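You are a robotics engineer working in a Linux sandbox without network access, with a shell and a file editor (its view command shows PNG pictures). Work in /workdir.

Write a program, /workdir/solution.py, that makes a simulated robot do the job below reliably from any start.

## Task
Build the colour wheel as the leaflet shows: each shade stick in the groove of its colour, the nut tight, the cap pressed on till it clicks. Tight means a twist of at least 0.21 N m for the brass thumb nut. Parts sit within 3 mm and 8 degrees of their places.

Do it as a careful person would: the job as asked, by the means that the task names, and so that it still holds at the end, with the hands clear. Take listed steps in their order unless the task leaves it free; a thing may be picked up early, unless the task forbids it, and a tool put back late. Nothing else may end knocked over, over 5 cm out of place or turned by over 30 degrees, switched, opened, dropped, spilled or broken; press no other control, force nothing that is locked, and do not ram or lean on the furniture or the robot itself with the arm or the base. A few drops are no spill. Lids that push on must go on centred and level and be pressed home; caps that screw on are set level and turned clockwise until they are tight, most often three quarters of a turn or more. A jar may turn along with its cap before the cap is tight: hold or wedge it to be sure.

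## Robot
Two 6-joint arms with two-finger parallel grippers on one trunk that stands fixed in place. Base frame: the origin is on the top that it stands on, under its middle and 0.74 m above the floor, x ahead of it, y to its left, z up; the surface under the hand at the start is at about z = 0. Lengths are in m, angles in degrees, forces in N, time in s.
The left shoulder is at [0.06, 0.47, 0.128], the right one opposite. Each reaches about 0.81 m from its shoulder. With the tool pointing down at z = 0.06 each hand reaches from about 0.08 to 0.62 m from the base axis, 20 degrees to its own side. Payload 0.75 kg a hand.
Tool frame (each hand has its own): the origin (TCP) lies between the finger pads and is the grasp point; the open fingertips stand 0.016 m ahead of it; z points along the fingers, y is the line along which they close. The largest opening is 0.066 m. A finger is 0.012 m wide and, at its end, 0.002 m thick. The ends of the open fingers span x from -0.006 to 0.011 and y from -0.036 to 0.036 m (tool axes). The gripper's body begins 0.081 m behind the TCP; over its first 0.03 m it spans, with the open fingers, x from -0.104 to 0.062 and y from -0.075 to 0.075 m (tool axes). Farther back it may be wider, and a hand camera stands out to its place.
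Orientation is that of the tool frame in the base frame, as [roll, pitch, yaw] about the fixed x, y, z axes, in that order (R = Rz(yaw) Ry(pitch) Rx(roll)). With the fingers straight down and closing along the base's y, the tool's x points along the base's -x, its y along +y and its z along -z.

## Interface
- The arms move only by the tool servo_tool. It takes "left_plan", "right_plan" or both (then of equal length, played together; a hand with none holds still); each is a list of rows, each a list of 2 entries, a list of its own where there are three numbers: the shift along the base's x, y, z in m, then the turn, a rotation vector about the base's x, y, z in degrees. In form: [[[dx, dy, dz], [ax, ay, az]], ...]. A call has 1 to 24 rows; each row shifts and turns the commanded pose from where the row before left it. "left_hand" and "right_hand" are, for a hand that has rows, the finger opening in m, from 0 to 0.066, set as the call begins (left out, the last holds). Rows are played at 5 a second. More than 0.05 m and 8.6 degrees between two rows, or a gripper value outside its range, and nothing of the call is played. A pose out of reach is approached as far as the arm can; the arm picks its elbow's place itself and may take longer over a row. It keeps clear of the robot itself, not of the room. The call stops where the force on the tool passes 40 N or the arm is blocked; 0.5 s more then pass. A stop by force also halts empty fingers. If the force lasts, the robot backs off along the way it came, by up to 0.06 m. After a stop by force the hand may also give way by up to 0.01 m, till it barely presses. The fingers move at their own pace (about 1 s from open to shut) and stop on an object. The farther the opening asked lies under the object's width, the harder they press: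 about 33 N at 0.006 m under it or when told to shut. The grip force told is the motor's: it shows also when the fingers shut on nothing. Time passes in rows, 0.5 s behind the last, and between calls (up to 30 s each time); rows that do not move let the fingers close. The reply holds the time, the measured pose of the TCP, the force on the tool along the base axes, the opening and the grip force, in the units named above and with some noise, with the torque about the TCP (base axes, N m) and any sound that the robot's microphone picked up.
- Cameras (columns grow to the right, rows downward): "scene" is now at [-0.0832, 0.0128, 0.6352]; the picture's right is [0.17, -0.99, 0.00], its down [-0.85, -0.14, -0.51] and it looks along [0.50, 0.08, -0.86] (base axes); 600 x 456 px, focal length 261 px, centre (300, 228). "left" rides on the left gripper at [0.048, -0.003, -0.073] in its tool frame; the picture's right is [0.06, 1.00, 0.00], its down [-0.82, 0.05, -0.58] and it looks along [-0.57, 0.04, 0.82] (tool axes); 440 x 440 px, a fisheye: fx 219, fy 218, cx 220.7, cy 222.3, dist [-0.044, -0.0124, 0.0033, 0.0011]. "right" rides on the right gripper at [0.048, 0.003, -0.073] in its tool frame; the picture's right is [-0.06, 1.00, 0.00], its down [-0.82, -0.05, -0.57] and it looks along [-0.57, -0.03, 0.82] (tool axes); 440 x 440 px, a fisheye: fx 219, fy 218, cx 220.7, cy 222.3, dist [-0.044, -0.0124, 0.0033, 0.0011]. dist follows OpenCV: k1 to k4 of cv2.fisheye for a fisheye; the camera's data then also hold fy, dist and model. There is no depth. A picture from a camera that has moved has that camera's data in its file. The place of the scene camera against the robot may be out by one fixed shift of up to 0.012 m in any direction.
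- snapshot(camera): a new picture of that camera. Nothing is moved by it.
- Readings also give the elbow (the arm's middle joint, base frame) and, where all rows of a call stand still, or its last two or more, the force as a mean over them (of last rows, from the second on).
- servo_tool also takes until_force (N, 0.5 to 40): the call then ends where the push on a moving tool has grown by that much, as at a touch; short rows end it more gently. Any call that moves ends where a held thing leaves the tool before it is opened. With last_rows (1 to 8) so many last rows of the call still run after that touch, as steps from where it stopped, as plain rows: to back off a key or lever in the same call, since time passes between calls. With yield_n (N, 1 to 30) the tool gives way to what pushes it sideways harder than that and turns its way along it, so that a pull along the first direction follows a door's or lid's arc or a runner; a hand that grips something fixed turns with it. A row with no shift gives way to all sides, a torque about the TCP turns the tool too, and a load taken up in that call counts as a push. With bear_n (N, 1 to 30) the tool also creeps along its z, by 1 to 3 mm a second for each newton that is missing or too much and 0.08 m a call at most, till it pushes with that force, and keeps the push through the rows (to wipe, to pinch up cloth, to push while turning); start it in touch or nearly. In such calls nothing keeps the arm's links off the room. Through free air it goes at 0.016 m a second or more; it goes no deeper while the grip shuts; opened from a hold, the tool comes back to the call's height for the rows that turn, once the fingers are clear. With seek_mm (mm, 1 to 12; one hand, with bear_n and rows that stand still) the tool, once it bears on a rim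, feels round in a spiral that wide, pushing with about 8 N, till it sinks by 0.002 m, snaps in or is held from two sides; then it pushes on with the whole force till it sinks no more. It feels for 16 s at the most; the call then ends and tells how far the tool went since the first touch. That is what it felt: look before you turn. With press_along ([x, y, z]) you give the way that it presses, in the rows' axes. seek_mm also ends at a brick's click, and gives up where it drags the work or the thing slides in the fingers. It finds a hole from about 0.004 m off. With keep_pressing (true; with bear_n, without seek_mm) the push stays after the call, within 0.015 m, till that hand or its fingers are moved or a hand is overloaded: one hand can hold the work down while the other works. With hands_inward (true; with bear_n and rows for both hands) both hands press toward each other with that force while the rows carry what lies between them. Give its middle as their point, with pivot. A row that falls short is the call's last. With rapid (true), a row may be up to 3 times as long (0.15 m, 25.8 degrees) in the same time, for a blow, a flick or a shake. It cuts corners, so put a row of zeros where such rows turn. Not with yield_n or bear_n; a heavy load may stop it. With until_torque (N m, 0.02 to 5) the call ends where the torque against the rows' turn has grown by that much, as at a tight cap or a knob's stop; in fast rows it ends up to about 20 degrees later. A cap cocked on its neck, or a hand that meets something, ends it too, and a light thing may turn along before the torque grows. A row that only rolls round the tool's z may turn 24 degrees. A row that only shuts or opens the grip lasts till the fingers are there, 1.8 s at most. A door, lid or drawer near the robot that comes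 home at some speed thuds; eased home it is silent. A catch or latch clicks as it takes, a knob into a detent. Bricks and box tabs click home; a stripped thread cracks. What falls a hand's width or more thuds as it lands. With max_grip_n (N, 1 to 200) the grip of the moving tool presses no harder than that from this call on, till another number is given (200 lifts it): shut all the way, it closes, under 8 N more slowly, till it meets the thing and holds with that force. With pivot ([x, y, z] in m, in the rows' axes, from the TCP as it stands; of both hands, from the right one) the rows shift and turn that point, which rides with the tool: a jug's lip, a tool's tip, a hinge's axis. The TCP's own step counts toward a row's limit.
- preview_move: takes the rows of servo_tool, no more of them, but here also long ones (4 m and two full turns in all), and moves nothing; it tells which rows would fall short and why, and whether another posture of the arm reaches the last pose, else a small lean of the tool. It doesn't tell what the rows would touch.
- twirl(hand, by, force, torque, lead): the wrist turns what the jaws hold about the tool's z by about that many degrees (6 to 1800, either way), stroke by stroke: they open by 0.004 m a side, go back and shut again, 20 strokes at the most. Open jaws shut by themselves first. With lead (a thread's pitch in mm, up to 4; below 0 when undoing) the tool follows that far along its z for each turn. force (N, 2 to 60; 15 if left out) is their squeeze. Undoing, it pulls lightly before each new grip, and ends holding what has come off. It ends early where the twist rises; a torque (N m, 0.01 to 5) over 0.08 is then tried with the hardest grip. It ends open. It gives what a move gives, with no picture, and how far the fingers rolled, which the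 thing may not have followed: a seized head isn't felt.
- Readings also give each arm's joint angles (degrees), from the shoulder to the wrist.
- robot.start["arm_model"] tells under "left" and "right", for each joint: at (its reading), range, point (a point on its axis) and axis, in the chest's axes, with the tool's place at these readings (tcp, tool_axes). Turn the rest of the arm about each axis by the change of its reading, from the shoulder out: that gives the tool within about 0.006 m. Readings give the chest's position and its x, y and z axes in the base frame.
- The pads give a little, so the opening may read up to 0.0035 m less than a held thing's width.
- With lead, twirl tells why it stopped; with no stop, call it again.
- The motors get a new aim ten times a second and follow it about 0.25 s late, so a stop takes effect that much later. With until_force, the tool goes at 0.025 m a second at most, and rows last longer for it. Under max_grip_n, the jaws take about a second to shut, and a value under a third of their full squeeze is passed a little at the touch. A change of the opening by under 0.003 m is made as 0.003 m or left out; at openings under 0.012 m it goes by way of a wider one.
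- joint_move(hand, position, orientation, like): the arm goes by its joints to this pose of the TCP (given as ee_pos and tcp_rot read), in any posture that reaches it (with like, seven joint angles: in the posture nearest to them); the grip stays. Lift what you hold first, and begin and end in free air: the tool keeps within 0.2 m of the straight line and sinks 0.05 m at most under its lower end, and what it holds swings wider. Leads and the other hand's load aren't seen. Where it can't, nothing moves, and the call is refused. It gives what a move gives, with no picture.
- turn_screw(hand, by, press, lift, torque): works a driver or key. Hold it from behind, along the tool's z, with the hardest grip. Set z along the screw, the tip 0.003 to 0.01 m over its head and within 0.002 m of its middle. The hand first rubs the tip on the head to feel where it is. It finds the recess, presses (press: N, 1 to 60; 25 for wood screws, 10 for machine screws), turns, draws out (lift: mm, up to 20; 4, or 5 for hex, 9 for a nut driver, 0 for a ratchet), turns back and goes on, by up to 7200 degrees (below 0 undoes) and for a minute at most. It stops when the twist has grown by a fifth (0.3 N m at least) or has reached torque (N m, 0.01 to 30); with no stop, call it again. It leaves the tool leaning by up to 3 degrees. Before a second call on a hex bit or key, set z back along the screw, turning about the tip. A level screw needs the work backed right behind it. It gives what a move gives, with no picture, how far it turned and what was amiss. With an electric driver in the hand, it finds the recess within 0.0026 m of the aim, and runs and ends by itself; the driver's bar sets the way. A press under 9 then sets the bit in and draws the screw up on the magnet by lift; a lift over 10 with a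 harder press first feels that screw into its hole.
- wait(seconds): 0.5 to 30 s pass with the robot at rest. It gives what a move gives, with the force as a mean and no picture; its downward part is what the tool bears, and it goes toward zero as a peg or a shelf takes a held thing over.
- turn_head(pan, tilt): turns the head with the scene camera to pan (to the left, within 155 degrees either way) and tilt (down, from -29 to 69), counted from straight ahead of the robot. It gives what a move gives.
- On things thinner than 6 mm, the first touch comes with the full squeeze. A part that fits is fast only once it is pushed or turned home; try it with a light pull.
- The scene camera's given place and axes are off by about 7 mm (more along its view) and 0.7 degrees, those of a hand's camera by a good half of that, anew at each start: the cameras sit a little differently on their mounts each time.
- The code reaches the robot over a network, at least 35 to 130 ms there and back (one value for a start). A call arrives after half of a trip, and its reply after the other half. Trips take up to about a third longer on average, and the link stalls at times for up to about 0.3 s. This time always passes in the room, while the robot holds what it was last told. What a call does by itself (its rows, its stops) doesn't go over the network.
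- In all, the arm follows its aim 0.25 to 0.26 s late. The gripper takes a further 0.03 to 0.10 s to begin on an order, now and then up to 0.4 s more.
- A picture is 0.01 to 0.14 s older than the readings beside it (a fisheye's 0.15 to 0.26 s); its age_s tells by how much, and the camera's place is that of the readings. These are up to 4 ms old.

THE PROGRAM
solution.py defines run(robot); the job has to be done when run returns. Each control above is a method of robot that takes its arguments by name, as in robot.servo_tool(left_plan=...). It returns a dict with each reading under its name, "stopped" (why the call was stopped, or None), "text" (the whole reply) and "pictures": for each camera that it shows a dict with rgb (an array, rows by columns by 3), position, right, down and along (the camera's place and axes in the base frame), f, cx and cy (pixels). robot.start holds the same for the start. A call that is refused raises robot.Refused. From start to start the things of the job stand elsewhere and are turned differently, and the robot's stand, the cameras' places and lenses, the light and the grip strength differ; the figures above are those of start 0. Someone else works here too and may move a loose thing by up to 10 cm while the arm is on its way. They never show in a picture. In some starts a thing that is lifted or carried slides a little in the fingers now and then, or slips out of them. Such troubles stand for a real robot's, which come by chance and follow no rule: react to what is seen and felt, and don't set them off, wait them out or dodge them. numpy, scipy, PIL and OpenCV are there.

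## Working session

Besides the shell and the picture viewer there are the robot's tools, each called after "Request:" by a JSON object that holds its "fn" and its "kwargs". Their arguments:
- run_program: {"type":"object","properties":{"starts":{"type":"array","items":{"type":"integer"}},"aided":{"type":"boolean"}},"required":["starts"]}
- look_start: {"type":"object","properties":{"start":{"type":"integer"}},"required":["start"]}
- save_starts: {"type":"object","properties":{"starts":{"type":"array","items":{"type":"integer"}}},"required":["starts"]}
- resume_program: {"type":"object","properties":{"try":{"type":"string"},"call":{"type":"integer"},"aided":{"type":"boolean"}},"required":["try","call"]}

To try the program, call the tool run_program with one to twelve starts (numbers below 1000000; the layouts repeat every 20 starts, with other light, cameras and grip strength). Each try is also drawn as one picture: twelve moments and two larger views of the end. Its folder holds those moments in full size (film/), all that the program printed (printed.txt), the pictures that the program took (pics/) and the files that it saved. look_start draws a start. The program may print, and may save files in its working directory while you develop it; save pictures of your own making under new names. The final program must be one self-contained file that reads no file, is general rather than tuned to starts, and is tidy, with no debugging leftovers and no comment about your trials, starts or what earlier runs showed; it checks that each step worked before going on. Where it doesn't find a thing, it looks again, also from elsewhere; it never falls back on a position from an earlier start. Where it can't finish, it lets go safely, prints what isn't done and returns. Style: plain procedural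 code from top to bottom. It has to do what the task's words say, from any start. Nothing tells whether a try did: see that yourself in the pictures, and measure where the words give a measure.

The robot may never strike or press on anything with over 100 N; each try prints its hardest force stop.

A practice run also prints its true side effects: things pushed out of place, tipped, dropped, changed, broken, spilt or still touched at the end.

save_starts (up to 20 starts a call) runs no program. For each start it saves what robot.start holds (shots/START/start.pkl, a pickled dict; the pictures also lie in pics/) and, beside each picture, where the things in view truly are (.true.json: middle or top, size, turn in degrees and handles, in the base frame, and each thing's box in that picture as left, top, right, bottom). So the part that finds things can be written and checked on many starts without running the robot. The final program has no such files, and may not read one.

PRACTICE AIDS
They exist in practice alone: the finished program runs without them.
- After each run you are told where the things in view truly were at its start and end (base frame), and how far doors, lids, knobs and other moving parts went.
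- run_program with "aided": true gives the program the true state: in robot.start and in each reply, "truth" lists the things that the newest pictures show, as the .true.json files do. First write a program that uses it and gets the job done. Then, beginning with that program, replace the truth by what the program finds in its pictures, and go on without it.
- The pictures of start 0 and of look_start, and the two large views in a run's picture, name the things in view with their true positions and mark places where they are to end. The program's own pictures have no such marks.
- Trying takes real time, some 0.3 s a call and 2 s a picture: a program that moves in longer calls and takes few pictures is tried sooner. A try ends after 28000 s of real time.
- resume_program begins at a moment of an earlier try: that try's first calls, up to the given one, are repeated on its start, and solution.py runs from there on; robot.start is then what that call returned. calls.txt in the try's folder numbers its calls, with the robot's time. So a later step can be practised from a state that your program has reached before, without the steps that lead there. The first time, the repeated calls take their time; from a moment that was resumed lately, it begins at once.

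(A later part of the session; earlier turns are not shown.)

View /tmp/o.png

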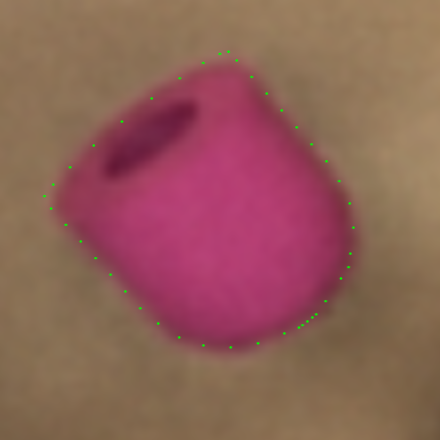

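```bash
cd /workdir && wc -l src/*.py && cat build.sh && cat src/f_round.py
```

```text
   88 src/a_geom.py
  215 src/b_arm.py
  156 src/c_cam.py
  118 src/d_wheel.py
   94 src/dbg.py
   80 src/e_stick.py
  140 src/f_round.py
  144 src/g_way.py
  157 src/h_plan.py
  126 src/i_find.py
   79 src/j_ready.py
  188 src/k_sticks.py
   64 src/l_search.py
  114 src/m_nut.py
   83 src/n_main.py
   14 src/x1.py
   14 src/x7.py
 1874 total
#!/bin/sh
cd /workdir
cat src/[a-w]_*.py > dev/lib.py
cat dev/lib.py src/dbg.py "$@" > solution.py
python -c "import solution"


# ---------------------------------------------------------------- seeing round parts

# Radius and height of the rims of each round part, from its foot up; its frame lies in the middle of its foot.
SHAPES = {
    "cover": ((0.044, 0), (0.044, 0.006), (0.014, 0.006), (0.014, 0.022)),
    "sleeve": ((0.011, 0), (0.011, 0.036)),
    "washer": ((0.011, 0), (0.011, 0.002)),
    "nut": ((0.01465, 0.004), (0.01465, 0.015)),
    "cap": ((0.0089, 0), (0.0089, 0.0118), (0.0079, 0.0154), (0.005, 0.0182), (0.001, 0.0195))}
BORE = 0.0043
# Tilts at which a round part may lean or lie, and how much better than upright such a fit has to be.
TILTS = {"cover": ((12, 0.1),), "sleeve": ((20, 0.15), (55, 0.1), (90, 0.1)), "washer": ((20, 0.2),),
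         "nut": ((20, 0.15), (90, 0.15)), "cap": ((30, 0.2), (102, 0.1))}
PAINTS = {"cover": (40, 40, 42), "sleeve": (190, 50, 105), "washer": (120, 118, 112), "nut": (150, 115, 35), "cap": (190, 50, 105)}


def height_of(name):
    return SHAPES[name][-1][1]


def round_edges(name, eye):
    """Points on the outline and the creases of a round part as seen from a point of its frame, and the edges' directions."""
    rims = np.array(SHAPES[name])
    profile = np.vstack([[0, rims[0, 1]], rims, [0, rims[-1, 1]]])
    normals = unit(np.diff(profile, axis=0)[:, ::-1] * [1, -1])
    far, side = np.hypot(*eye[:2]), bearing(eye)
    points, along = [], []
    circles = [(radius, height, normals[[k, k + 1]]) for k, (radius, height) in enumerate(rims)]
    circles += [(BORE, 0, normals[[0, 0]])] + [(BORE, rims[-1, 1], normals[[-1, -1]])] * (name != "cap")
    for radius, height, sides in circles:
        for angle in side + (np.arange(0, 1, 1 / int(12 + 1100 * radius)) + 0.01) * 2 * np.pi:
            faces = sides @ unit([far * np.cos(angle - side) - radius, eye[2] - height]) > 0.05
            if faces.sum() == 1 or (faces.all() and (radius == BORE or sides[0] @ sides[1] < 0.5)):
                points.append(radius * level(angle) + UP * height)
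                along.append(level(angle + np.pi / 2))
    for low, high, (outward, upward) in zip(rims, rims[1:], normals[1:]):
        cosine = (low[0] * outward - upward * (eye[2] - low[1])) / (far * outward + 1e-9)
        count = int(np.linalg.norm(high - low) * far / np.linalg.norm(eye) / 0.0015)
        for angle in side + np.arccos(cosine) * np.array([1, -1]) if abs(cosine) < 1 else ():
            for radius, height in low + (high - low) * (np.arange(count)[:, None] + 0.5) / count:
                points.append(radius * level(angle) + UP * height)
                along.append(unit((high - low)[0] * level(angle) + UP * (high - low)[1]))
    return np.array(points), np.array(along)


def behind_fingers(picture, points):
    """Which points, given in the camera's frame, a finger hides."""
    mount = ARMS[picture["hand"]]["mount"]
    eye, sight = mount[:3, 3], points @ mount[:3, :3].T
    share = np.minimum((0.017 - eye[2]) / np.maximum(sight[:, 2], 1e-6), (eye[0] + 0.012) / np.maximum(-sight[:, 0], 1e-6))
    last = eye + np.minimum(share, 1)[:, None] * sight
    return (last[:, 0] < 0.014) & (np.abs(last[:, 1]) > picture["opening"] / 2 + 0.001)


def seen_edges(picture, name, pose):
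    """The visible edge points of a round part at a pose in the camera's frame, their pixels and normals."""
    points, along = round_edges(name, inverse(pose)[:3, 3])
    uv = project(picture, apply(pose, points))
    tangent = unit(project(picture, apply(pose, points + 1e-4 * along)) - uv)
    keep = in_view(picture, uv) & ~behind_fingers(picture, apply(pose, points))
    return points[keep], uv[keep], tangent[keep] @ [[0, -1], [1, 0]]


def edge_strength(picture, uv, normal):
    """How sharply the colour changes across these pixels along the normals, rather than along the edge."""
    if "slopes" not in picture:
        logs = np.log(cv2.GaussianBlur(picture["image"], (0, 0), 0.8) + 25)
        logs = 1.5 * logs - 0.5 * logs.mean(2, keepdims=True)
        dx, dy = cv2.Sobel(logs, -1, 1, 0) / 8, cv2.Sobel(logs, -1, 0, 1) / 8
        picture["slopes"] = np.dstack([(dx * dx).mean(2), (dx * dy).mean(2), (dy * dy).mean(2)])
    xx, xy, yy = np.moveaxis(sample(picture["slopes"], uv), -1, 0)
    across = xx * normal[..., 0] ** 2 + 2 * xy * normal[..., 0] * normal[..., 1] + yy * normal[..., 1] ** 2
    return np.sqrt(np.maximum(across, 0)) - np.sqrt(np.maximum(xx + yy - across, 0))


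def fit_round(picture, name, pose, prior, spread):
    """Fits a round part's edges, in the camera's frame; returns its pose and the share of the edges that was found."""
    share = 0
    for reach, scale in ((3, 2), (2.5, 1.5), (2, 1), (1.5, 0.7), (1.5, 0.5)):
        points, uv, normal = seen_edges(picture, name, pose)
        if len(points) < 15:
            return pose, 0
        offsets = np.arange(-reach, reach + 0.01, 0.25)
        strength = edge_strength(picture, uv[:, None] + offsets[:, None] * normal[:, None], normal[:, None])
        best = np.argmax(strength * np.exp(-0.3 * (offsets / reach) ** 2), 1)
        good = (strength[np.arange(len(uv)), best] > 0.008) & (best > 0) & (best < len(offsets) - 1)
        uv = sharpen_edges(picture, uv, normal, offsets[best], 1.6)
        pose, miss, _ = fit_edges(picture, pose, points[good], uv[good], normal[good], scale, prior, spread)
        share = (np.abs(miss) < 0.7).sum() / len(points)
    return pose, share


def see_round(picture, name, pose, reach, depth=0.002, tilt=0.01):
    """Finds a round part within reach pixels of where it is expected; returns its pose and how well it fits."""
    camera = picture["pose"]
    prior = inverse(camera) @ pose
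    _, uv, normal = seen_edges(picture, name, prior)
    if len(uv) < 15:
        return pose, 0
    steps = np.arange(-reach, reach + 0.1, 1.0)
    shifts = np.stack(np.meshgrid(steps, steps), -1)
    scores = np.tanh(edge_strength(picture, uv + shifts[:, :, None], normal) / 0.025).mean(2)
    fits = []
    for cell in peaks(scores, 3, 3):
        sight = rays(picture, uv.mean(0) + np.array([[0, 0], shifts[cell]])) @ camera[:3, :3].T
        drop = apply(pose, UP * height_of(name) / 2)[2] - camera[2, 3]
        guess = inverse(camera) @ shifted(pose, drop * (sight[1] / sight[1, 2] - sight[0] / sight[0, 2]))
        fits.append(fit_round(picture, name, guess, guess, [0.004, 0.004, depth, tilt, tilt, 0.001]))
    found, share = max(fits, key=lambda fit: fit[1])
    return camera @ found, share


def shows_paint(picture, pose, name):
    """Whether a round part has about the hue that it should; metal may also glare."""
    spots = ring(SHAPES[name][-1][0] * 0.7, height_of(name), 12) * [1, 1, 1 if pose[2, 2] > 0.9 else 0.5]
    seen = np.median(sample(picture["image"], pixels(picture, apply(pose, spots))), 0)
    return np.linalg.norm(tint(seen) - tint(PAINTS[name])) < 0.2 or (name in ("nut", "washer") and seen[:2].min() > 195)


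def opening_seen(picture, pose, name):
    """1 where the bore in a round part's foot should be in view and is, -1 where it should be and is not, else 0."""
    if unit(apply(inverse(pose), picture["pose"][:3, 3]))[2] > -0.12:
        return 0
    bore, around = (np.median(sample(picture["image"], pixels(picture, apply(pose, ring(radius, 0, 12)))).sum(1)) for radius in (0.0015, 0.0068))
    return 1 if bore < 0.85 * around else -1


def see_round_anyhow(picture, name, pose):
    """Finds a round part that may stand, lean or lie about where it is expected; returns its pose and how well it fits."""
    centre, middle = apply(pose, UP * height_of(name) / 2), frame(None, -UP * height_of(name) / 2)
    floor = max(lowest(name, pose), floor_at(centre))
    best = see_round(picture, name, frame(None, np.r_[centre[:2], floor]), 36)
    for tilt, doubtful in TILTS[name] if best[1] < 0.9 else ():
        for heading in np.arange(0, 360, 30) * DEG:
            guess = resting(name, frame(turn_z(heading) @ rotation([0, tilt * DEG, 0]), centre) @ middle, floor)
            found, share = see_round(picture, name, guess, 24, 0.004, 0.15)
            best = max(best, (found, share - doubtful + 0.15 * opening_seen(picture, found, name)), key=lambda fit: fit[1])
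    return best
```

```bash
cd /workdir && cat src/a_geom.py src/b_arm.py src/c_cam.py
```

```text
"""Builds the colour wheel: twelve shade sticks, cover, sleeve, washer, nut and cap."""
import cv2
import numpy as np
from scipy.ndimage import map_coordinates
from scipy.optimize import least_squares
from scipy.spatial import cKDTree
from scipy.spatial.transform import Rotation

HANDS = ("left", "right")
UP = np.array([0.0, 0.0, 1.0])
DEG = np.pi / 180


class Trouble(Exception):
    """A step that cannot be finished."""


# ---------------------------------------------------------------- geometry

def unit(v):
    v = np.asarray(v, float)
    return v / (np.linalg.norm(v, axis=-1, keepdims=True) + 1e-12)


def rotation(vector):
    return cv2.Rodrigues(np.asarray(vector, float))[0]


def turn_z(angle):
    return rotation([0, 0, angle])


def frame(axes=None, origin=(0, 0, 0)):
    pose = np.eye(4)
    if axes is not None:
        pose[:3, :3] = axes
    pose[:3, 3] = origin
    return pose


def inverse(pose):
    return frame(pose[:3, :3].T, -pose[:3, :3].T @ pose[:3, 3])


def apply(pose, points):
    return np.asarray(points, float) @ pose[:3, :3].T + pose[:3, 3]


def nudge(v):
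    """The pose of a small shift v[:3] and turn v[3:]."""
    return frame(rotation(v[3:]), v[:3])


def shifted(pose, shift):
    return frame(pose[:3, :3], pose[:3, 3] + shift)


def gap(to, start):
    """Shift and rotation vector, in base axes, that lead from one pose to another."""
    turn = to[:3, :3] @ start[:3, :3].T
    sine = 0.5 * np.array([turn[2, 1] - turn[1, 2], turn[0, 2] - turn[2, 0], turn[1, 0] - turn[0, 1]])
    size, cosine = np.linalg.norm(sine), 0.5 * (np.trace(turn) - 1)
    if cosine < -0.9:
        return np.r_[to[:3, 3] - start[:3, 3], Rotation.from_matrix(turn).as_rotvec()]
    return np.r_[to[:3, 3] - start[:3, 3], sine * (np.arctan2(size, cosine) / size if size > 1e-12 else 1)]


def wrap(angle):
    return (angle + np.pi) % (2 * np.pi) - np.pi


def bearing(v):
    return np.arctan2(v[1], v[0])


def level(angle):
    return np.array([np.cos(angle), np.sin(angle), 0.0])


def ring(radius, height, count):
    angles = np.arange(count) * 2 * np.pi / count
    return np.c_[radius * np.cos(angles), radius * np.sin(angles), np.full(count, height)]


def tool_axes(heading, lean=0.0):
    """Fingers down, the camera looking towards heading; lean tips the fingers that way too."""
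    return turn_z(heading) @ rotation([0, -lean, 0]) @ np.diag([-1.0, 1.0, -1.0])


# ---------------------------------------------------------------- arms

JOINTS = [0, 1, 3, 4, 5, 6]
JOINT_LOW = np.array([-170, -95, 25, -100, 14, -172]) * DEG
JOINT_HIGH = np.array([170, 66, 150, 100, 121, 172]) * DEG
ARMS = {}
WORLD = {}


def set_up(robot):
    """Notes each arm's geometry; joint offsets and camera mounts are calibrated later."""
    start = robot.start
    WORLD.clear()
    WORLD.update(robot=robot, reply=start, views=[], places={}, built=[], rails=[], heard=[], shift=np.zeros(3),
                 attempt=0, dice=np.random.RandomState(0))
    chest = frame(np.array(start["chest axes"]).T, start["chest position"])
    for hand in HANDS:
        model = start["arm_model"][hand]
        tcp = chest @ frame(Rotation.from_matrix(np.array(model["tool_axes"]).T).as_matrix(), model["tcp"])
        mount = inverse(tcp) @ camera_pose(start["pictures"][hand])
        ARMS[hand] = arm = dict(
            axes=unit(np.array(model["axis"])[JOINTS] @ chest[:3, :3].T),
            points=apply(chest, np.array(model["point"])[JOINTS]),
            zero=np.array(model["at"])[JOINTS] * DEG, tcp=tcp, aim=tcp.copy(),
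            told_mount=mount, mount=mount.copy(), offsets=np.zeros(6), sag=np.zeros(6), drag=np.zeros(6), load=None, held=np.eye(4))
        arm["q"] = arm["zero"].copy()
        arm["shoulder"] = arm["points"][1]


def forward(hand, q):
    """Pose of the TCP at joint angles q, and its Jacobian."""
    arm = ARMS[hand]
    turn, shift = np.eye(3), np.zeros(3)
    axes, points = np.empty((6, 3)), np.empty((6, 3))
    for j in range(6):
        axes[j], points[j] = turn @ arm["axes"][j], turn @ arm["points"][j] + shift
        turn = turn @ rotation(arm["axes"][j] * (q[j] - arm["zero"][j]))
        shift = points[j] - turn @ arm["points"][j]
    pose = frame(turn, shift) @ arm["tcp"]
    return pose, np.vstack([np.cross(axes, pose[:3, 3] - points).T, axes.T])


def solve(hand, pose, seed):
    """Joint angles near seed that give the pose, or None."""
    q = np.array(seed, float)
    for _ in range(25):
        here, jacobian = forward(hand, q)
        error = gap(pose, here)
        if np.abs(error).max() < 1e-6:
            return q
        step = np.linalg.solve(jacobian.T @ jacobian + 1e-7 * np.eye(6), jacobian.T @ error)
        q += step / max(1, np.abs(step).max() / 0.5)
    return None


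def posture(hand, pose, margin=0.0):
    """Motor angles that truly bring the TCP to the pose, elbow up, or None if out of range."""
    arm = ARMS[hand]
    wrist = pose[:3, 3] - 0.2 * pose[:3, 2] - arm["shoulder"]
    if np.linalg.norm(wrist) > 0.602:
        return None
    side = arm["axes"][0, 2]
    seed = np.array([side * bearing(wrist), 0.3, 1.3, 0, 1.3, side * wrap(bearing(wrist) - bearing(pose[:3, 1]) + np.pi / 2)])
    q = solve(hand, pose, seed)
    if q is None:
        return None
    q = wrap(q - arm["offsets"])
    return q if np.all(q > JOINT_LOW + margin) and np.all(q < JOINT_HIGH - margin) else None


def hand_pose(hand):
    arm = ARMS[hand]
    return forward(hand, arm["q"] + arm["offsets"])[0]


def lag(hand, q, way):
    """How far each joint trails its aim, through weight and friction, when it runs this way."""
    reach = 0.306 * np.sin(q[1] + 0.197) + 0.3 * np.sin(q[1] + q[2])
    middle = np.array([0, 0.15 - 3.2 * reach, -0.4, 0, 0, 0])
    friction = np.array([0.15, 0.28 + 2.0 * reach, 0.53, 0.16, 0.27, 0.22])
    return (middle + friction * way) * DEG + ARMS[hand]["sag"] + ARMS[hand]["drag"] * way


def note(reply):
    """Takes in the readings of a reply."""
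    WORLD["reply"] = reply
    WORLD["heard"] += [line for line in reply["text"].split("\n") if line.startswith("heard")]
    for hand in HANDS:
        arm = ARMS[hand]
        told = np.array(reply[hand + "_joint angles"])[JOINTS] * DEG
        axes = Rotation.from_euler("xyz", reply[hand + "_tcp_rot"], degrees=True).as_matrix()
        q = solve(hand, frame(axes, reply[hand + "_ee_pos"]), told)
        arm["q"] = told if q is None or np.abs(q - told).max() > DEG else q
    return reply


def reading(hand, name):
    return np.array(WORLD["reply"][hand + "_" + name])


def play(hand, aims, opening=None, rest=0, **options):
    """Sends the aim through these poses; returns the last reply. A stop that was not asked for is trouble."""
    arm = ARMS[hand]
    rows, last = [], arm["aim"]
    for aim in aims:
        step = gap(aim, last)
        parts = int(max(np.linalg.norm(step[:3]) / 0.049, np.linalg.norm(step[3:]) / (8.5 * DEG))) + 1
        rows += [[(step[:3] / parts).tolist(), (step[3:] / parts / DEG).tolist()]] * parts
        last = aim
    rows += [[[0, 0, 0], [0, 0, 0]]] * rest
    if opening is not None:
        options[hand + "_hand"] = float(opening)
    arm["aim"] = last
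    for first in range(0, len(rows), 24):
        reply = note(WORLD["robot"].servo_tool(**{hand + "_plan": rows[first:first + 24]}, **options))
        options.pop(hand + "_hand", None)
        if reply["stopped"] or "out of reach" in reply["text"]:
            arm["aim"] = forward(hand, arm["q"])[0]
            if not {"until_force", "until_torque", "bear_n"} & set(options):
                raise Trouble((reply["stopped"] or "the %s arm fell short" % hand).split(";")[0])
            break
    return reply


def line(hand, q, goal, pace=0.03, bow=0.0):
    """Motor angles along the way from posture q to a pose; bow bends the way to its left."""
    offsets = ARMS[hand]["offsets"]
    start = forward(hand, q + offsets)[0]
    way = gap(goal, start)
    end = solve(hand, goal, q + offsets) if np.linalg.norm(way[3:]) < 20 * DEG and np.linalg.norm(way[:3]) < 0.05 else None
    end = posture(hand, goal) if end is None else end - offsets
    if end is None or np.any(end < JOINT_LOW - [0, 0, 8 * DEG, 0, 0, 0] - 2 * DEG) or np.any(end > JOINT_HIGH + 2 * DEG):
        raise Trouble("a pose is out of the %s arm's reach" % hand)
    swing = max(np.linalg.norm(way[3:]), abs(end[5] - q[5] - end[0] + q[0]), np.abs(end - q).max() / 1.5)
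    count = int(max((np.linalg.norm(way[:3]) + 2 * abs(bow)) / pace, swing / (8 * DEG))) + 1
    path = []
    for share in np.arange(1, count) / count:
        between = q + share * (end - q) + offsets
        place = start[:3, 3] + share * way[:3] + 4 * share * (1 - share) * bow * unit(np.cross(UP, way[:3]))
        exact = solve(hand, frame(forward(hand, between)[0][:3, :3], place), between)
        path.append((between if exact is None or exact[2] < 20 * DEG else exact) - offsets)
    return path + [end]


def running(q, before):
    """The way that each joint runs between two postures, 0 for one that stands."""
    return np.sign(q - before) * (np.abs(q - before) > 0.04 * DEG)


def follow(hand, path, **options):
    """Runs through these motor angles, taking up the slack first and leading each joint by its friction."""
    path = [ARMS[hand]["q"]] + path
    ways = [running(q, before) for before, q in zip(path, path[1:])]
    return play(hand, [forward(hand, q + lag(hand, q, way))[0] for q, way in zip(path, ways[:1] + ways)], **options)


def move(hand, goal, pace=0.03, **options):
    """Moves the TCP along a straight line to a true pose."""
    return follow(hand, line(hand, ARMS[hand]["q"], goal, pace), rest=2, **options)


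def aim_at(hand, q):
    """Gives the arm these joint angles as its aim, whatever it was told before."""
    arm, aim = ARMS[hand], forward(hand, q)[0]
    try:
        reply = note(WORLD["robot"].joint_move(hand=hand, position=aim[:3, 3].tolist(), like=(np.insert(q, 2, 0) / DEG).tolist(),
                                               orientation=Rotation.from_matrix(aim[:3, :3]).as_euler("xyz", degrees=True).tolist()))
    except WORLD["robot"].Refused:
        reply = play(hand, [aim], rest=1)
    arm["aim"] = forward(hand, arm["q"])[0] if reply["stopped"] else aim
    if reply["stopped"]:
        raise Trouble(reply["stopped"].split(";")[0])


def relax(hand):
    """Lets the arm stand where it is without pushing or pulling."""
    aim_at(hand, ARMS[hand]["q"] + lag(hand, ARMS[hand]["q"], 0))


def step(hand, goal):
    """A short and exact move by the joints; its miss corrects the model of their sag and friction."""
    arm = ARMS[hand]
    q = line(hand, arm["q"], goal)[-1]
    way = running(q, arm["q"])
    aim_at(hand, q + lag(hand, q, way))
    note(WORLD["robot"].wait(seconds=0.5))
    if np.linalg.norm(gap(goal, hand_pose(hand))[:3]) < 0.005:
        miss = 0.12 * np.clip(q - arm["q"], -0.5 * DEG, 0.5 * DEG)
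        arm.update(sag=arm["sag"] + miss * np.abs(way), drag=arm["drag"] + miss * way)


def settle(hand, goal, sideways=0.0006):
    """Comes down to the goal from just above it, again and again until the load stands on the spot."""
    held = ARMS[hand]["held"]
    for attempt in range(7):
        if attempt:
            step(hand, shifted(goal, UP * 0.005))
        step(hand, goal)
        error = gap(goal @ held, hand_pose(hand) @ held)
        if np.hypot(*error[:2]) < sideways * (1 + 0.12 * attempt) and abs(error[2]) < 0.0015:
            return


def lower(hand, goal):
    """Steps down to the goal, and a little further if the arm stops short of it."""
    step(hand, goal)
    short = hand_pose(hand)[2, 3] - goal[2, 3]
    if short > 0.0015:
        step(hand, shifted(goal, -UP * min(short / 2, 0.002)))


def set_fingers(hand, opening, **options):
    play(hand, [], opening, rest=2, **options)
    return float(reading(hand, "gripper_width"))

# ---------------------------------------------------------------- cameras

def camera_pose(picture):
    axes = np.array([picture["right"], picture["down"], picture["along"]]).T
    return frame(Rotation.from_matrix(axes).as_matrix(), picture["position"])


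def look(camera):
    """A new picture, with the camera's calibrated pose."""
    picture = dict(WORLD["robot"].snapshot(camera=camera)["pictures"][camera])
    picture.update(image=picture["rgb"].astype(np.float32), pose=camera_pose(picture))
    if camera in HANDS:
        picture.update(hand=camera, q=ARMS[camera]["q"], opening=float(reading(camera, "gripper_width")),
                       pose=hand_pose(camera) @ ARMS[camera]["mount"])
    return picture


def project(picture, points):
    """Pixels of points given in the camera's frame."""
    x, y, z = np.moveaxis(np.asarray(points, float), -1, 0)
    if "dist" in picture:
        radius = np.hypot(x, y) + 1e-12
        angle = np.arctan2(radius, z)
        scale = angle * np.polyval(np.r_[picture["dist"][::-1], 1], np.minimum(angle, 1.3) ** 2) / radius
    else:
        scale = 1 / np.maximum(z, 1e-6)
    return np.stack([x * scale * picture["f"] + picture["cx"], y * scale * picture.get("fy", picture["f"]) + picture["cy"]], -1)


def pixels(picture, points):
    """Pixels of points given in the base frame."""
    return project(picture, apply(inverse(picture["pose"]), points))


def rays(picture, uv):
    """Lines of sight of pixels, in the camera's frame."""
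    uv = np.asarray(uv, float)
    x, y = (uv[..., 0] - picture["cx"]) / picture["f"], (uv[..., 1] - picture["cy"]) / picture.get("fy", picture["f"])
    if "dist" not in picture:
        return unit(np.stack([x, y, np.ones_like(x)], -1))
    angle = radius = np.hypot(x, y) + 1e-12
    for _ in range(8):
        angle = radius / np.polyval(np.r_[picture["dist"][::-1], 1], np.minimum(angle, 1.3) ** 2)
    return np.stack([x / radius * np.sin(angle), y / radius * np.sin(angle), np.cos(angle)], -1)


def sample(image, uv):
    where = [uv[..., 1].ravel(), uv[..., 0].ravel()]
    layers = [map_coordinates(image[..., c], where, order=1, mode="nearest") for c in range(image.shape[2])]
    return np.stack(layers, -1).reshape(uv.shape[:-1] + (-1,))


def tint(rgb):
    """Two hue coordinates that shadows hardly change, and a weak measure of brightness."""
    red, green, blue = np.moveaxis(np.asarray(rgb, np.float32), -1, 0)
    total = red + green + blue + 30
    return np.stack([(red - green) / total, (blue - 0.5 * (red + green)) / total, 0.08 * np.log(total)], -1)


def tone(rgb):
    """Colours on a scale where light and colour cast only add a constant, with hue counting for more than brightness."""
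    logs = np.log(np.asarray(rgb, np.float32) + 20)
    return logs - 0.6 * logs.mean(-1, keepdims=True)


def plan_view(picture, plane, half_x, half_y, cell):
    """The picture laid flat on a plane (rows along its x), and the base-frame point of each cell."""
    grid = np.stack(np.meshgrid(np.arange(-half_x, half_x + cell / 2, cell), np.arange(-half_y, half_y + cell / 2, cell), 0.0,
                                indexing="ij"), -1)[:, :, 0]
    points = apply(plane, grid)
    uv = pixels(picture, points).astype(np.float32)
    return cv2.remap(picture["image"], uv[..., 0], uv[..., 1], cv2.INTER_LINEAR), points


def likeness(tints, uv, expected):
    """Correlation between the tints at sets of pixels and the expected ones."""
    rows, columns = tints.shape[:2]
    seen = tints[np.clip(np.rint(uv[..., 1]).astype(int), 0, rows - 1), np.clip(np.rint(uv[..., 0]).astype(int), 0, columns - 1)]
    seen, expected = seen - seen.mean(-2, keepdims=True), expected - expected.mean(0)
    return (seen * expected).sum((-1, -2)) / np.sqrt((seen ** 2).sum((-1, -2)) * (expected ** 2).sum() + 1e-9)


def in_view(picture, uv):
    rows, columns = picture["image"].shape[:2]
    if "dist" in picture:
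        return np.hypot(uv[..., 0] - picture["cx"], uv[..., 1] - picture["cy"]) < 0.48 * rows
    return (uv > 1).all(-1) & (uv[..., 0] < columns - 2) & (uv[..., 1] < rows - 2)


def rough_fit(picture, scale, pose, spots, colours, reach, spread):
    """Moves a pose (in the camera's frame), first by up to reach pixels, to where its spots show these colours."""
    image = cv2.GaussianBlur(scale(picture["image"]), (0, 0), 1.0)
    uv = project(picture, apply(pose, spots))
    keep = in_view(picture, uv)
    if keep.sum() < 25:
        return pose
    spots, expected, uv = spots[keep], scale(colours)[keep], uv[keep]
    steps = np.arange(-reach, reach + 1, 2.0)
    shifts = np.stack(np.meshgrid(steps, steps), -1).reshape(-1, 2)
    shift = shifts[likeness(image, uv + shifts[:, None], expected).argmax()]
    pose = nudge(np.r_[0, 0, 0, np.cross(rays(picture, uv.mean(0)), rays(picture, uv.mean(0) + shift))]) @ pose
    dice = np.random.RandomState(0)
    for size in (1, 1, 0.7, 0.5, 0.35, 0.25):
        tries = dice.randn(300, 6) * spread * size
        moved = np.einsum("nij,pj->npi", Rotation.from_rotvec(tries[:, 3:]).as_matrix(), spots) + tries[:, None, :3]
        scores = likeness(image, project(picture, apply(pose, moved)), expected)
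        pose = pose @ nudge(tries[np.argsort(-scores)[:6]].mean(0))
    return pose


def edge_normals(picture, pose, points, along, outward):
    """Pixels of model edge points and the outward normals of their edges in the picture."""
    uv = project(picture, apply(pose, points))
    tangent = project(picture, apply(pose, points + 1e-4 * along)) - uv
    normal = unit(np.c_[tangent[:, 1], -tangent[:, 0]])
    return uv, normal * np.sign((normal * (project(picture, apply(pose, points + 1e-4 * outward)) - uv)).sum(1))[:, None]


def sharpen_edges(picture, uv, normal, offset, width=2.0):
    """Moves each offset to where the colour is half way between the edge's two sides."""
    for _ in range(2):
        run = sample(picture["image"], uv[:, None] + (offset[:, None] + np.linspace(-width, width, 9))[..., None] * normal[:, None])
        step = run[:, 0] - run[:, -1]
        share = ((run - run[:, -1:]) * step[:, None]).sum(2) / ((step ** 2).sum(1)[:, None] + 1e-6)
        offset = offset + np.clip((share[:, 1:-1].sum(1) + 0.5) * width / 4 - width, -1, 1)
    return uv + offset[:, None] * normal


def colour_edges(picture, uv, normal, inside, outside, reach):
    """Looks along each normal for the step from the inside colour to the outside one."""
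    offsets = np.arange(-reach - 1.5, reach + 1.51, 0.5)
    run = tint(sample(picture["image"], uv[:, None] + offsets[None, :, None] * normal[:, None]))
    inside, outside, offsets = tint(inside)[:, None], tint(outside)[:, None], offsets[3:-3]
    misfit = np.linalg.norm(run[:, :-6] - run[:, 6:] - inside + outside, axis=2) / np.linalg.norm(inside - outside, axis=2)
    stray = np.linalg.norm((run[:, :-6] - inside)[..., :2], axis=2) + np.linalg.norm((run[:, 6:] - outside)[..., :2], axis=2)
    best = np.argmin(misfit + stray + 0.02 * np.abs(offsets), 1)
    each = np.arange(len(uv))
    return sharpen_edges(picture, uv, normal, offsets[best]), (misfit[each, best] < 0.65) & (stray[each, best] < 0.3)


def fit_edges(picture, pose, points, uv, normal, scale, prior, spread):
    """Robust fit of a pose (in the camera's frame) to edge points; returns it, the misses and the information."""
    def misses(p):
        return ((project(picture, apply(p, points)) - uv) * normal).sum(1)

    stiffness = np.diag((0.5 / np.asarray(spread)) ** 2)
    for _ in range(4):
        miss = misses(pose)
        slope = np.array([(misses(pose @ nudge(1e-5 * e)) - miss) / 1e-5 for e in np.eye(6)]).T
        weight = 1 / (1 + (miss / scale) ** 2) ** 2
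        information = slope.T @ (slope * weight[:, None])
        drift = gap(inverse(prior) @ pose, np.eye(4))
        pose = pose @ nudge(-np.linalg.solve(information + stiffness, slope.T @ (weight * miss) + stiffness @ drift))
    return pose, misses(pose), information / 0.5 ** 2
```

```bash
cd /workdir && cat src/d_wheel.py src/e_stick.py src/g_way.py
```

```text
# ---------------------------------------------------------------- the wheel and the calibration

# The wheel's frame lies in the middle of its top, x along the red groove; the colours follow clockwise.
COLOURS = {
    "red": (200, 35, 35), "orange": (225, 105, 25), "yellow": (210, 200, 30), "green": (50, 175, 35),
    "teal": (35, 145, 130), "blue": (35, 85, 200), "purple": (125, 45, 180), "pink": (235, 100, 170),
    "brown": (105, 60, 38), "black": (38, 38, 38), "grey": (135, 138, 140), "white": (230, 228, 222)}
WOOD = (195, 172, 130)
MAT_TOP = 0.008
WHEEL_TOP = 0.048
POST_HEIGHT, PIN_HEIGHT, PIN_CIRCLE = 0.088, 0.006, 0.0329
STEM_START, HEAD_START, HEAD_END, STEM_HALF, HEAD_HALF = 0.0378, 0.0696, 0.079, 0.00556, 0.0133


def groove_axes(colour):
    return turn_z(-list(COLOURS).index(colour) * 30 * DEG)


def wheel_patches():
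    """Points on the wheel's top and their colours."""
    points, colours = [], []
    for colour, rgb in COLOURS.items():
        spots = [(0.0745, 0.0097), (0.0745, -0.0097), (0.063, 0)]
        spots += [(0.054, 0), (0.072, 0), (0.095, 0)] if colour in WORLD["built"] else [(0.042, 0), (0.052, 0), (0.074, 0)]
        points += [groove_axes(colour) @ [r, t, 0] for r, t in spots]
        points += [groove_axes(colour) @ level(15 * DEG) * r for r in (0.048, 0.058, 0.067, 0.076)]
        colours += [rgb] * len(spots) + [WOOD] * 4
    return np.array(points), np.array(colours, float)


def wheel_edges():
    """Points on the outlines of the T-shaped colour marks that no stick hides, their normals and colours."""
    points, normals, colours = [], [], []
    for colour, rgb in COLOURS.items():
        for side in (1, -1):
            edge = [(HEAD_START, side * t, -1, 0) for t in (0.0088, 0.011)]
            edge += [(r, side * HEAD_HALF, 0, side) for r in (0.072, 0.0743, 0.0766)]
            edge += [(HEAD_END, side * t, 1, 0) for t in (0.0088, 0.011)]
            if colour not in WORLD["built"]:
                edge += [(r, side * STEM_HALF, 0, side) for r in (0.04, 0.0425, 0.045, 0.047, 0.0665)]
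                edge += [(STEM_START, side * t, -1, 0) for t in (0.001, 0.003)]
                edge += [(HEAD_END, side * t, 1, 0) for t in (0.002, 0.0055)]
            points += [groove_axes(colour) @ [e[0], e[1], 0] for e in edge]
            normals += [groove_axes(colour) @ [e[2], e[3], 0] for e in edge]
            colours += [rgb] * len(edge)
    return np.array(points), np.array(normals), np.array(colours, float)


def spot_wheel(picture):
    """Searches the whole table for the wheel; returns its rough pose and how well it matches."""
    cell = 0.0025
    flat, points = plan_view(picture, frame(None, [0.3, 0, WHEEL_TOP]), 0.36, 0.45, cell)
    flat = cv2.GaussianBlur(tint(flat), (0, 0), 0.8)
    spots, colours = wheel_patches()
    vivid = cv2.boxFilter(np.linalg.norm(flat[..., :2] - cv2.blur(flat[..., :2], (9, 9)), axis=2), -1, (61, 61))
    centres = np.argwhere(vivid > 0.35 * vivid.max())
    centres = centres[(centres % 2 == 0).all(1)]
    best = (-1, None)
    for yaw in np.arange(0, 360, 6) * DEG:
        offsets = (spots[::2] @ turn_z(yaw).T)[:, 1::-1] / cell
        scores = likeness(flat, centres[:, None, ::-1] + offsets, tint(colours[::2]))
        if scores.max() > best[0]:
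            best = (scores.max(), frame(turn_z(yaw), points[tuple(centres[scores.argmax()])]))
    return best[1], best[0]


def measure_wheel(picture, reach=0, spread=(0.01, 0.05)):
    """Fits the colour marks; returns the wheel's pose in the camera's frame, its information and the edges' count."""
    pose = inverse(picture["pose"]) @ WORLD["wheel"]
    if reach:
        pose = rough_fit(picture, tint, pose, *wheel_patches(), reach, [0.003, 0.003, 0.006, 0.03, 0.03, 0.04])
    prior = pose
    points, outward, colours = wheel_edges()
    for search, scale in ((4, 3), (3, 1.5), (2, 0.8), (1.5, 0.6)):
        uv, normal = edge_normals(picture, pose, points, np.cross(UP, outward), outward)
        uv, good = colour_edges(picture, uv, normal, colours, np.tile(WOOD, (len(uv), 1)), search)
        good &= in_view(picture, uv)
        pose, miss, information = fit_edges(picture, pose, points[good], uv[good], normal[good], scale, prior, np.repeat(spread, 3))
    return pose, information, int((np.abs(miss) < 0.7).sum())


def calibrate():
    """Finds the joint offsets, camera mounts and wheel pose that explain all views of the wheel."""
    views = WORLD["views"]
    wheel = WORLD["wheel"]

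    def unpack(x):
        return ({h: x[6 + 12 * i:12 + 12 * i] for i, h in enumerate(HANDS)},
                {h: ARMS[h]["told_mount"] @ nudge(x[12 + 12 * i:18 + 12 * i]) for i, h in enumerate(HANDS)}, wheel @ nudge(x[:6]))

    def misses(x):
        offsets, mounts, pose = unpack(x)
        out = [x[[0, 1, 5]] / [0.03, 0.03, 0.1], [(pose[2, 3] - WHEEL_TOP) / 0.002], pose[:2, 2] / 0.04]
        out += [x[6 + 12 * i:18 + 12 * i] / ([0.02, 0.01, 0.01, 0.06, 0.04, 0.06] + [0.004] * 3 + [0.006] * 3) for i in range(2)]
        for hand, q, seen, weights in views:
            expected = inverse(forward(hand, q + offsets[hand])[0] @ mounts[hand]) @ pose
            out.append(weights @ gap(inverse(seen) @ expected, np.eye(4)))
        return np.concatenate(out)

    start = np.concatenate([np.zeros(6)] + [np.r_[ARMS[h]["offsets"], gap(inverse(ARMS[h]["told_mount"]) @ ARMS[h]["mount"], np.eye(4))]
                                            for h in HANDS])
    fit = least_squares(misses, start, loss="soft_l1", f_scale=3.0, x_scale=0.01, max_nfev=12)
    offsets, mounts, WORLD["wheel"] = unpack(fit.x)
    for hand in HANDS:
        ARMS[hand].update(offsets=offsets[hand], mount=mounts[hand])
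    return fit


def add_view(hand):
    """Looks at the wheel for the calibration; tells whether it was seen well."""
    picture = look(hand)
    pose, information, count = measure_wheel(picture, 36 if sum(v[0] == hand for v in WORLD["views"]) < 3 else 12)
    if count < 110:
        return False
    spread = np.linalg.inv(information) + np.diag([0.0002 ** 2] * 3 + [0.001 ** 2] * 3)
    WORLD["views"].append((hand, picture["q"], pose, np.linalg.cholesky(np.linalg.inv(spread)).T))
    return True


# ---------------------------------------------------------------- seeing sticks

# A stick's frame lies in the middle of its hole on the labelled face, x towards the nail.
STICK_THICK, STICK_HALF, LABEL_HALF, HOLE = 0.0015, 0.00568, 0.0039, 0.00257
STICK_BACK, LABEL_START, LABEL_END, BODY_END, NAIL_END = -0.007, 0.0173, 0.0434, 0.049, 0.073


def stick_edges(labelled):
    """Points on the outlines of a stick's white body and their normals, which lead off the white."""
    edge = []
    for side in (1, -1):
        edge += [(x, side * STICK_HALF, 0, side) for x in np.arange(0, 0.047, 0.003)]
        for x, y, _ in map(level, side * np.arange(10, 180, 22.5) * DEG):
            edge += [(HOLE * x, HOLE * y, -x, -y)]
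            edge += [(STICK_BACK + STICK_HALF * (1 + x), STICK_HALF * y, x, y)] if x < 0 else []
        if labelled:
            edge += [(x, side * LABEL_HALF, 0, -side) for x in np.arange(0.0195, 0.042, 0.003)]
            edge += [(x, side * y, way, 0) for x, way in ((LABEL_START, 1), (LABEL_END, -1)) for y in (0.0005, 0.0015, 0.0025)]
    edge = np.array(edge)
    return np.c_[edge[:, :2], np.zeros(len(edge))], np.c_[edge[:, 2:], np.zeros(len(edge))]


def fading_edges(picture, uv, normal, reach):
    """Looks along each normal for the step from white to anything else."""
    offsets = np.arange(-reach - 1, reach + 1.01, 0.5)
    run = np.log(sample(picture["image"], uv[:, None] + offsets[None, :, None] * normal[:, None]).min(2) + 15)
    drop = run[:, :-4] - run[:, 4:]
    best = np.argmax(np.minimum(drop, 0.25 + 0.2 * drop) * np.exp(-0.25 * (offsets[2:-2] / reach) ** 2), 1)
    return sharpen_edges(picture, uv, normal, offsets[2:-2][best], 1.6), drop[np.arange(len(uv)), best] > 0.07


def fit_stick(picture, colour, pose, spread, prior=None):
    """Fits a stick's outlines; returns its pose and the share of the outlines that was found."""
    camera = picture["pose"]
    pose, prior = inverse(camera) @ pose, inverse(camera) @ (pose if prior is None else prior)
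    points, outward = stick_edges(colour != "white")
    for search, scale in ((3, 2), (2, 1.2), (1.5, 0.6), (1.5, 0.4)):
        uv, normal = edge_normals(picture, pose, points, np.cross(UP, outward), outward)
        uv, good = fading_edges(picture, uv, normal, search)
        good &= in_view(picture, uv)
        pose, miss, _ = fit_edges(picture, pose, points[good], uv[good], normal[good], scale, prior, spread)
    return camera @ pose, (np.abs(miss) < 0.7).sum() / len(points)


def stick_paint(colour, x, y):
    """The colours at points in the plane of a stick; a middling grey stands for what lies under it."""
    body = (np.abs(y) < STICK_HALF) & (x > STICK_BACK) & (x < BODY_END) & (np.hypot(x, y) > HOLE)
    label = (np.abs(y) < LABEL_HALF) & (x > LABEL_START) & (x < LABEL_END)
    nail = (np.abs(y) < 0.0062) & (x >= BODY_END) & (x < NAIL_END)
    paint, white = np.array(COLOURS[colour]), np.array(COLOURS["white"])
    return np.select([nail[..., None], label[..., None], body[..., None]], [paint, 0.8 * paint + 0.2 * white, white], (140, 137, 130))


def shows_colour(picture, pose, colour):
    """Whether a stick has this colour rather than another: by the hue of its nail and the brightness of its label."""
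    body, label, nail = (np.median(sample(picture["image"], pixels(picture, apply(pose, [[x, y, 0] for x in np.arange(start, end, 0.002)
                                                                                     for y in (-0.002, 0, 0.002)]))), 0) + 1
                         for start, end in ((0.006, 0.015), (0.02, 0.033), (0.052, 0.068)))
    seen = tint(nail / body * COLOURS["white"] * label.sum() / nail.sum())
    misfits = {other: np.linalg.norm((seen - tint(rgb)) * [1, 1, 2]) for other, rgb in COLOURS.items()}
    return misfits[colour] < min(misfits.values()) + 0.02


def see_stick(picture, colour, pose, reach):
    """Finds a stick within reach pixels of where it is expected; returns its pose, or None."""
    middle = frame(None, [0.025, 0, 0])
    x, y = (grid.ravel() for grid in np.meshgrid(np.arange(-0.0105, 0.068, 0.0033), [-0.008, -0.0048, -0.002, 0, 0.002, 0.0048, 0.008]))
    x, y = x[(x < BODY_END) | (np.abs(y) < 0.003)], y[(x < BODY_END) | (np.abs(y) < 0.003)]
    spread = np.array([0.003, 0.003, 0.004, 0.04, 0.06, 0.05])
    fits = [fit_stick(picture, colour, pose, spread)]
    if fits[0][1] < 0.85:
        for loose in (0.7, 1.6):
            guess = rough_fit(picture, tone, inverse(picture["pose"]) @ pose @ middle, np.c_[x - 0.025, y, 0 * x],
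                              stick_paint(colour, x, y), reach, spread * loose)
            guess = picture["pose"] @ guess @ inverse(middle)
            fits.append(fit_stick(picture, colour, guess, spread, frame(pose[:3, :3], guess[:3, 3])))
    pose, share = max(fits, key=lambda fit: fit[1])
    return pose if share > 0.6 else None


# ---------------------------------------------------------------- keeping clear

PARTS = list(COLOURS) + list(SHAPES)
MAT_HALF = np.array([0.14, 0.3])
PARK = {"left": frame(tool_axes(0), [0.24, 0.34, 0.23]), "right": frame(tool_axes(0), [0.24, -0.34, 0.23])}


def title(name):
    return name + " stick" * (name in COLOURS)


def seat(name):
    """Where a part belongs, in the wheel's frame."""
    if name in COLOURS:
        return frame(groove_axes(name)) @ frame(None, [PIN_CIRCLE, 0, STICK_THICK])
    if name == "cap":
        return frame(None, UP * (POST_HEIGHT - 0.0085))
    below = list(SHAPES)[:list(SHAPES).index(name)]
    return frame(None, UP * (STICK_THICK + sum(map(height_of, below))))


def floor_at(point, around=0.0):
    """The height of the mat or the table under a point, or the greater one around it."""
    return MAT_TOP if np.all(np.abs(apply(inverse(WORLD["mat"]), point)[:2]) < MAT_HALF + around) else 0.0


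def outline(name):
    """Points on a part's surface, in its own frame."""
    if name in COLOURS:
        return np.array([[x, y, 0] for x in np.linspace(STICK_BACK, NAIL_END - 0.003, 11) for y in (-0.006, 0.006)] + [[NAIL_END, 0, 0]])
    rims = np.array(SHAPES[name])
    return np.vstack([ring(r, z, 6 + int(r * 600)) for r, z in np.vstack([rims, (rims[1:] + rims[:-1]) / 2])])


def lowest(name, pose):
    return min(apply(pose, outline(name))[:, 2].min(), pose[2, 3])


def resting(name, pose, floor):
    """The pose moved up or down until the part's lowest point is at this height."""
    return shifted(pose, UP * (floor - lowest(name, pose)))


def obstacles(but=None, coming=()):
    """Points on everything that a hand must not touch: wheel, parts in place or coming, loose parts, racks, trunk and leaflet."""
    wheel = [ring(r, 0.003, int(r * 560)) for r in np.arange(0.082, 0.02, -0.012)] + [ring(0.065, -0.03, 30)]
    wheel += [ring(0.0035, z, 4) for z in np.arange(POST_HEIGHT, 0, -0.008)]
    wheel += [apply(seat(name), outline(name)) for name in WORLD["built"] + list(coming) if name != but]
    trunk = [ring(0.045 if z < 0.1 else 0.034, z, 24) for z in np.arange(0.01, 0.35, 0.012)]
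    leaflet = [[MAT_HALF[0] + 0.027 + 0.45 * z, y, z] for z in np.arange(0, 0.29, 0.018) for y in np.arange(-0.27, 0.28, 0.018)]
    parts = [apply(pose, outline(name)) for name, pose in WORLD["places"].items() if name != but]
    return np.vstack([apply(WORLD["wheel"], np.vstack(wheel)), apply(WORLD["mat"], leaflet)] + trunk + parts + WORLD["rails"])


def hand_boxes(opening):
    """Boxes round the gripper's body, its two cameras and its fingers, in the tool frame."""
    boxes = [[[-0.039, -0.076, -0.22], [0.032, 0.076, -0.078]], [[0.03, -0.011, -0.096], [0.062, 0.011, -0.074]],
             [[-0.12, -0.025, -0.145], [-0.06, 0.025, -0.095]], [[-0.06, -0.015, -0.16], [-0.039, 0.015, -0.11]]]
    lengths = (0, 0.009, 0.02, 0.032, 0.044, 0.06, 0.094)
    for near, far in zip(lengths, lengths[1:]):
        back, front, thick = max(-0.003 - 0.35 * far, -0.028), min(0.008 + 0.27 * far, 0.032), 0.002 + 0.23 * far if far <= 0.06 else 0.04
        boxes += [[[back, inner, 0.016 - far], [front, inner + thick, 0.016 - near]] for inner in (opening / 2, -opening / 2 - thick)]
    return np.array(boxes)


def clearance(pose, boxes, points):
    """Least distance from the boxes of a hand at this pose to the points."""
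    local = apply(inverse(pose), points)
    local = local[np.all((local > boxes[:, 0].min(0) - 0.03) & (local < boxes[:, 1].max(0) + 0.03), 1)][:, None]
    outside = np.maximum(np.maximum(boxes[:, 0] - local, local - boxes[:, 1]), 0)
    return np.sqrt((outside ** 2).sum(2).min(initial=0.03 ** 2))


def raised(hand, pose, height):
    """The pose lifted to a height, and drawn away from the trunk and towards the shoulder as far as need be."""
    lifted = shifted(pose, UP * max(0, height - pose[2, 3]))
    camera = apply(lifted, [-0.09, 0, -0.12]) * [1, 1, 0]
    if height > pose[2, 3]:
        lifted = shifted(lifted, unit(camera) * np.clip(0.1 - np.linalg.norm(camera), 0, 0.02))
    inward = unit((ARMS[hand]["shoulder"] - pose[:3, 3]) * [1, 1, 0])
    for pull in np.arange(0, 0.09, 0.005):
        if posture(hand, shifted(lifted, pull * inward)) is not None:
            return shifted(lifted, pull * inward)
    return pose


def ways(hand, goal):
    """Ways to a pose, each as legs up, across and down: the low and straight ones first, at last those that turn in the open."""
    q, start = ARMS[hand]["q"], hand_pose(hand)
    near = np.linalg.norm(gap(goal, start) * np.repeat([1, 0.1], 3)) < 0.05
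    side = np.sign(ARMS[hand]["shoulder"][1])
    choices = [(0, 0, None)] * int(near) + [(height, bow, None) for height in (0.075, 0.105, 0.14, 0.175, 0.21, 0.24)
                                            for bow in ((0,) if near else (0, 0.05, -0.05, 0.11, -0.11))]
    choices += [(0.21, 0, [x, side * y, 0.21]) for y in (0.15, 0.05, 0.25) for x in (0.2, 0.27, 0.13)]
    for height, bow, place in choices:
        try:
            up = line(hand, q, raised(hand, start, height)) if height > start[2, 3] + 0.003 else []
            across = []
            for stop in ([frame(end[:3, :3], place) for end in (start, goal)] if place else []) + [raised(hand, goal, height)]:
                across += line(hand, ([q] + up + across)[-1], stop, bow=bow)
            yield up, across, line(hand, across[-1], goal, 0.02) if height > goal[2, 3] else []
        except Trouble:
            continue


def route(hand, goal, opening):
    """The legs of the first clear way to a pose, or else of the clearest."""
    arm, points, boxes = ARMS[hand], obstacles(), hand_boxes(opening)
    load = outline(arm["load"]) if arm["load"] else np.zeros((1, 3))

    def room(pose):
        return min(clearance(pose, boxes, points), clearance(pose @ arm["held"], np.array([[load.min(0), load.max(0)]]), points) if arm["load"] else 1)

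    def margin(q):
        pose = forward(hand, q + arm["offsets"])[0]
        return (room(pose) + 0.001) / min([0.018] + [0.001 + spare + 0.15 * np.linalg.norm(pose[:3, 3] - end) for end, spare in ends])

    ends = [(pose[:3, 3], 0.8 * room(pose)) for pose in (hand_pose(hand), goal)]
    best = (0.45, None)
    for legs in ways(hand, goal):
        path = np.array(sum(legs, [arm["q"]]))
        least = min(map(margin, np.vstack([path[1:], (path[1:] + path[:-1]) / 2])))
        if least >= 1:
            return legs
        best = max(best, (least, legs), key=lambda way: way[0])
    if best[1] is None:
        raise Trouble("the %s hand finds no clear way" % hand)
    return best[1]


def park(hand):
    if np.linalg.norm(gap(PARK[hand], hand_pose(hand)) * np.repeat([1, 0.1], 3)) > 0.02:
        travel(hand, PARK[hand])


def travel(hand, goal, opening=None):
    """Takes the hand and its load to a pose; the other hand makes room first."""
    if goal is not PARK[hand]:
        park(HANDS[1 - HANDS.index(hand)])
    legs = [leg for leg in route(hand, goal, max(opening or 0, reading(hand, "gripper_width"))) if leg]
    for leg in legs:
        follow(hand, leg, opening=opening if leg is legs[0] else None, rest=2 * (leg is legs[-1]))
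```

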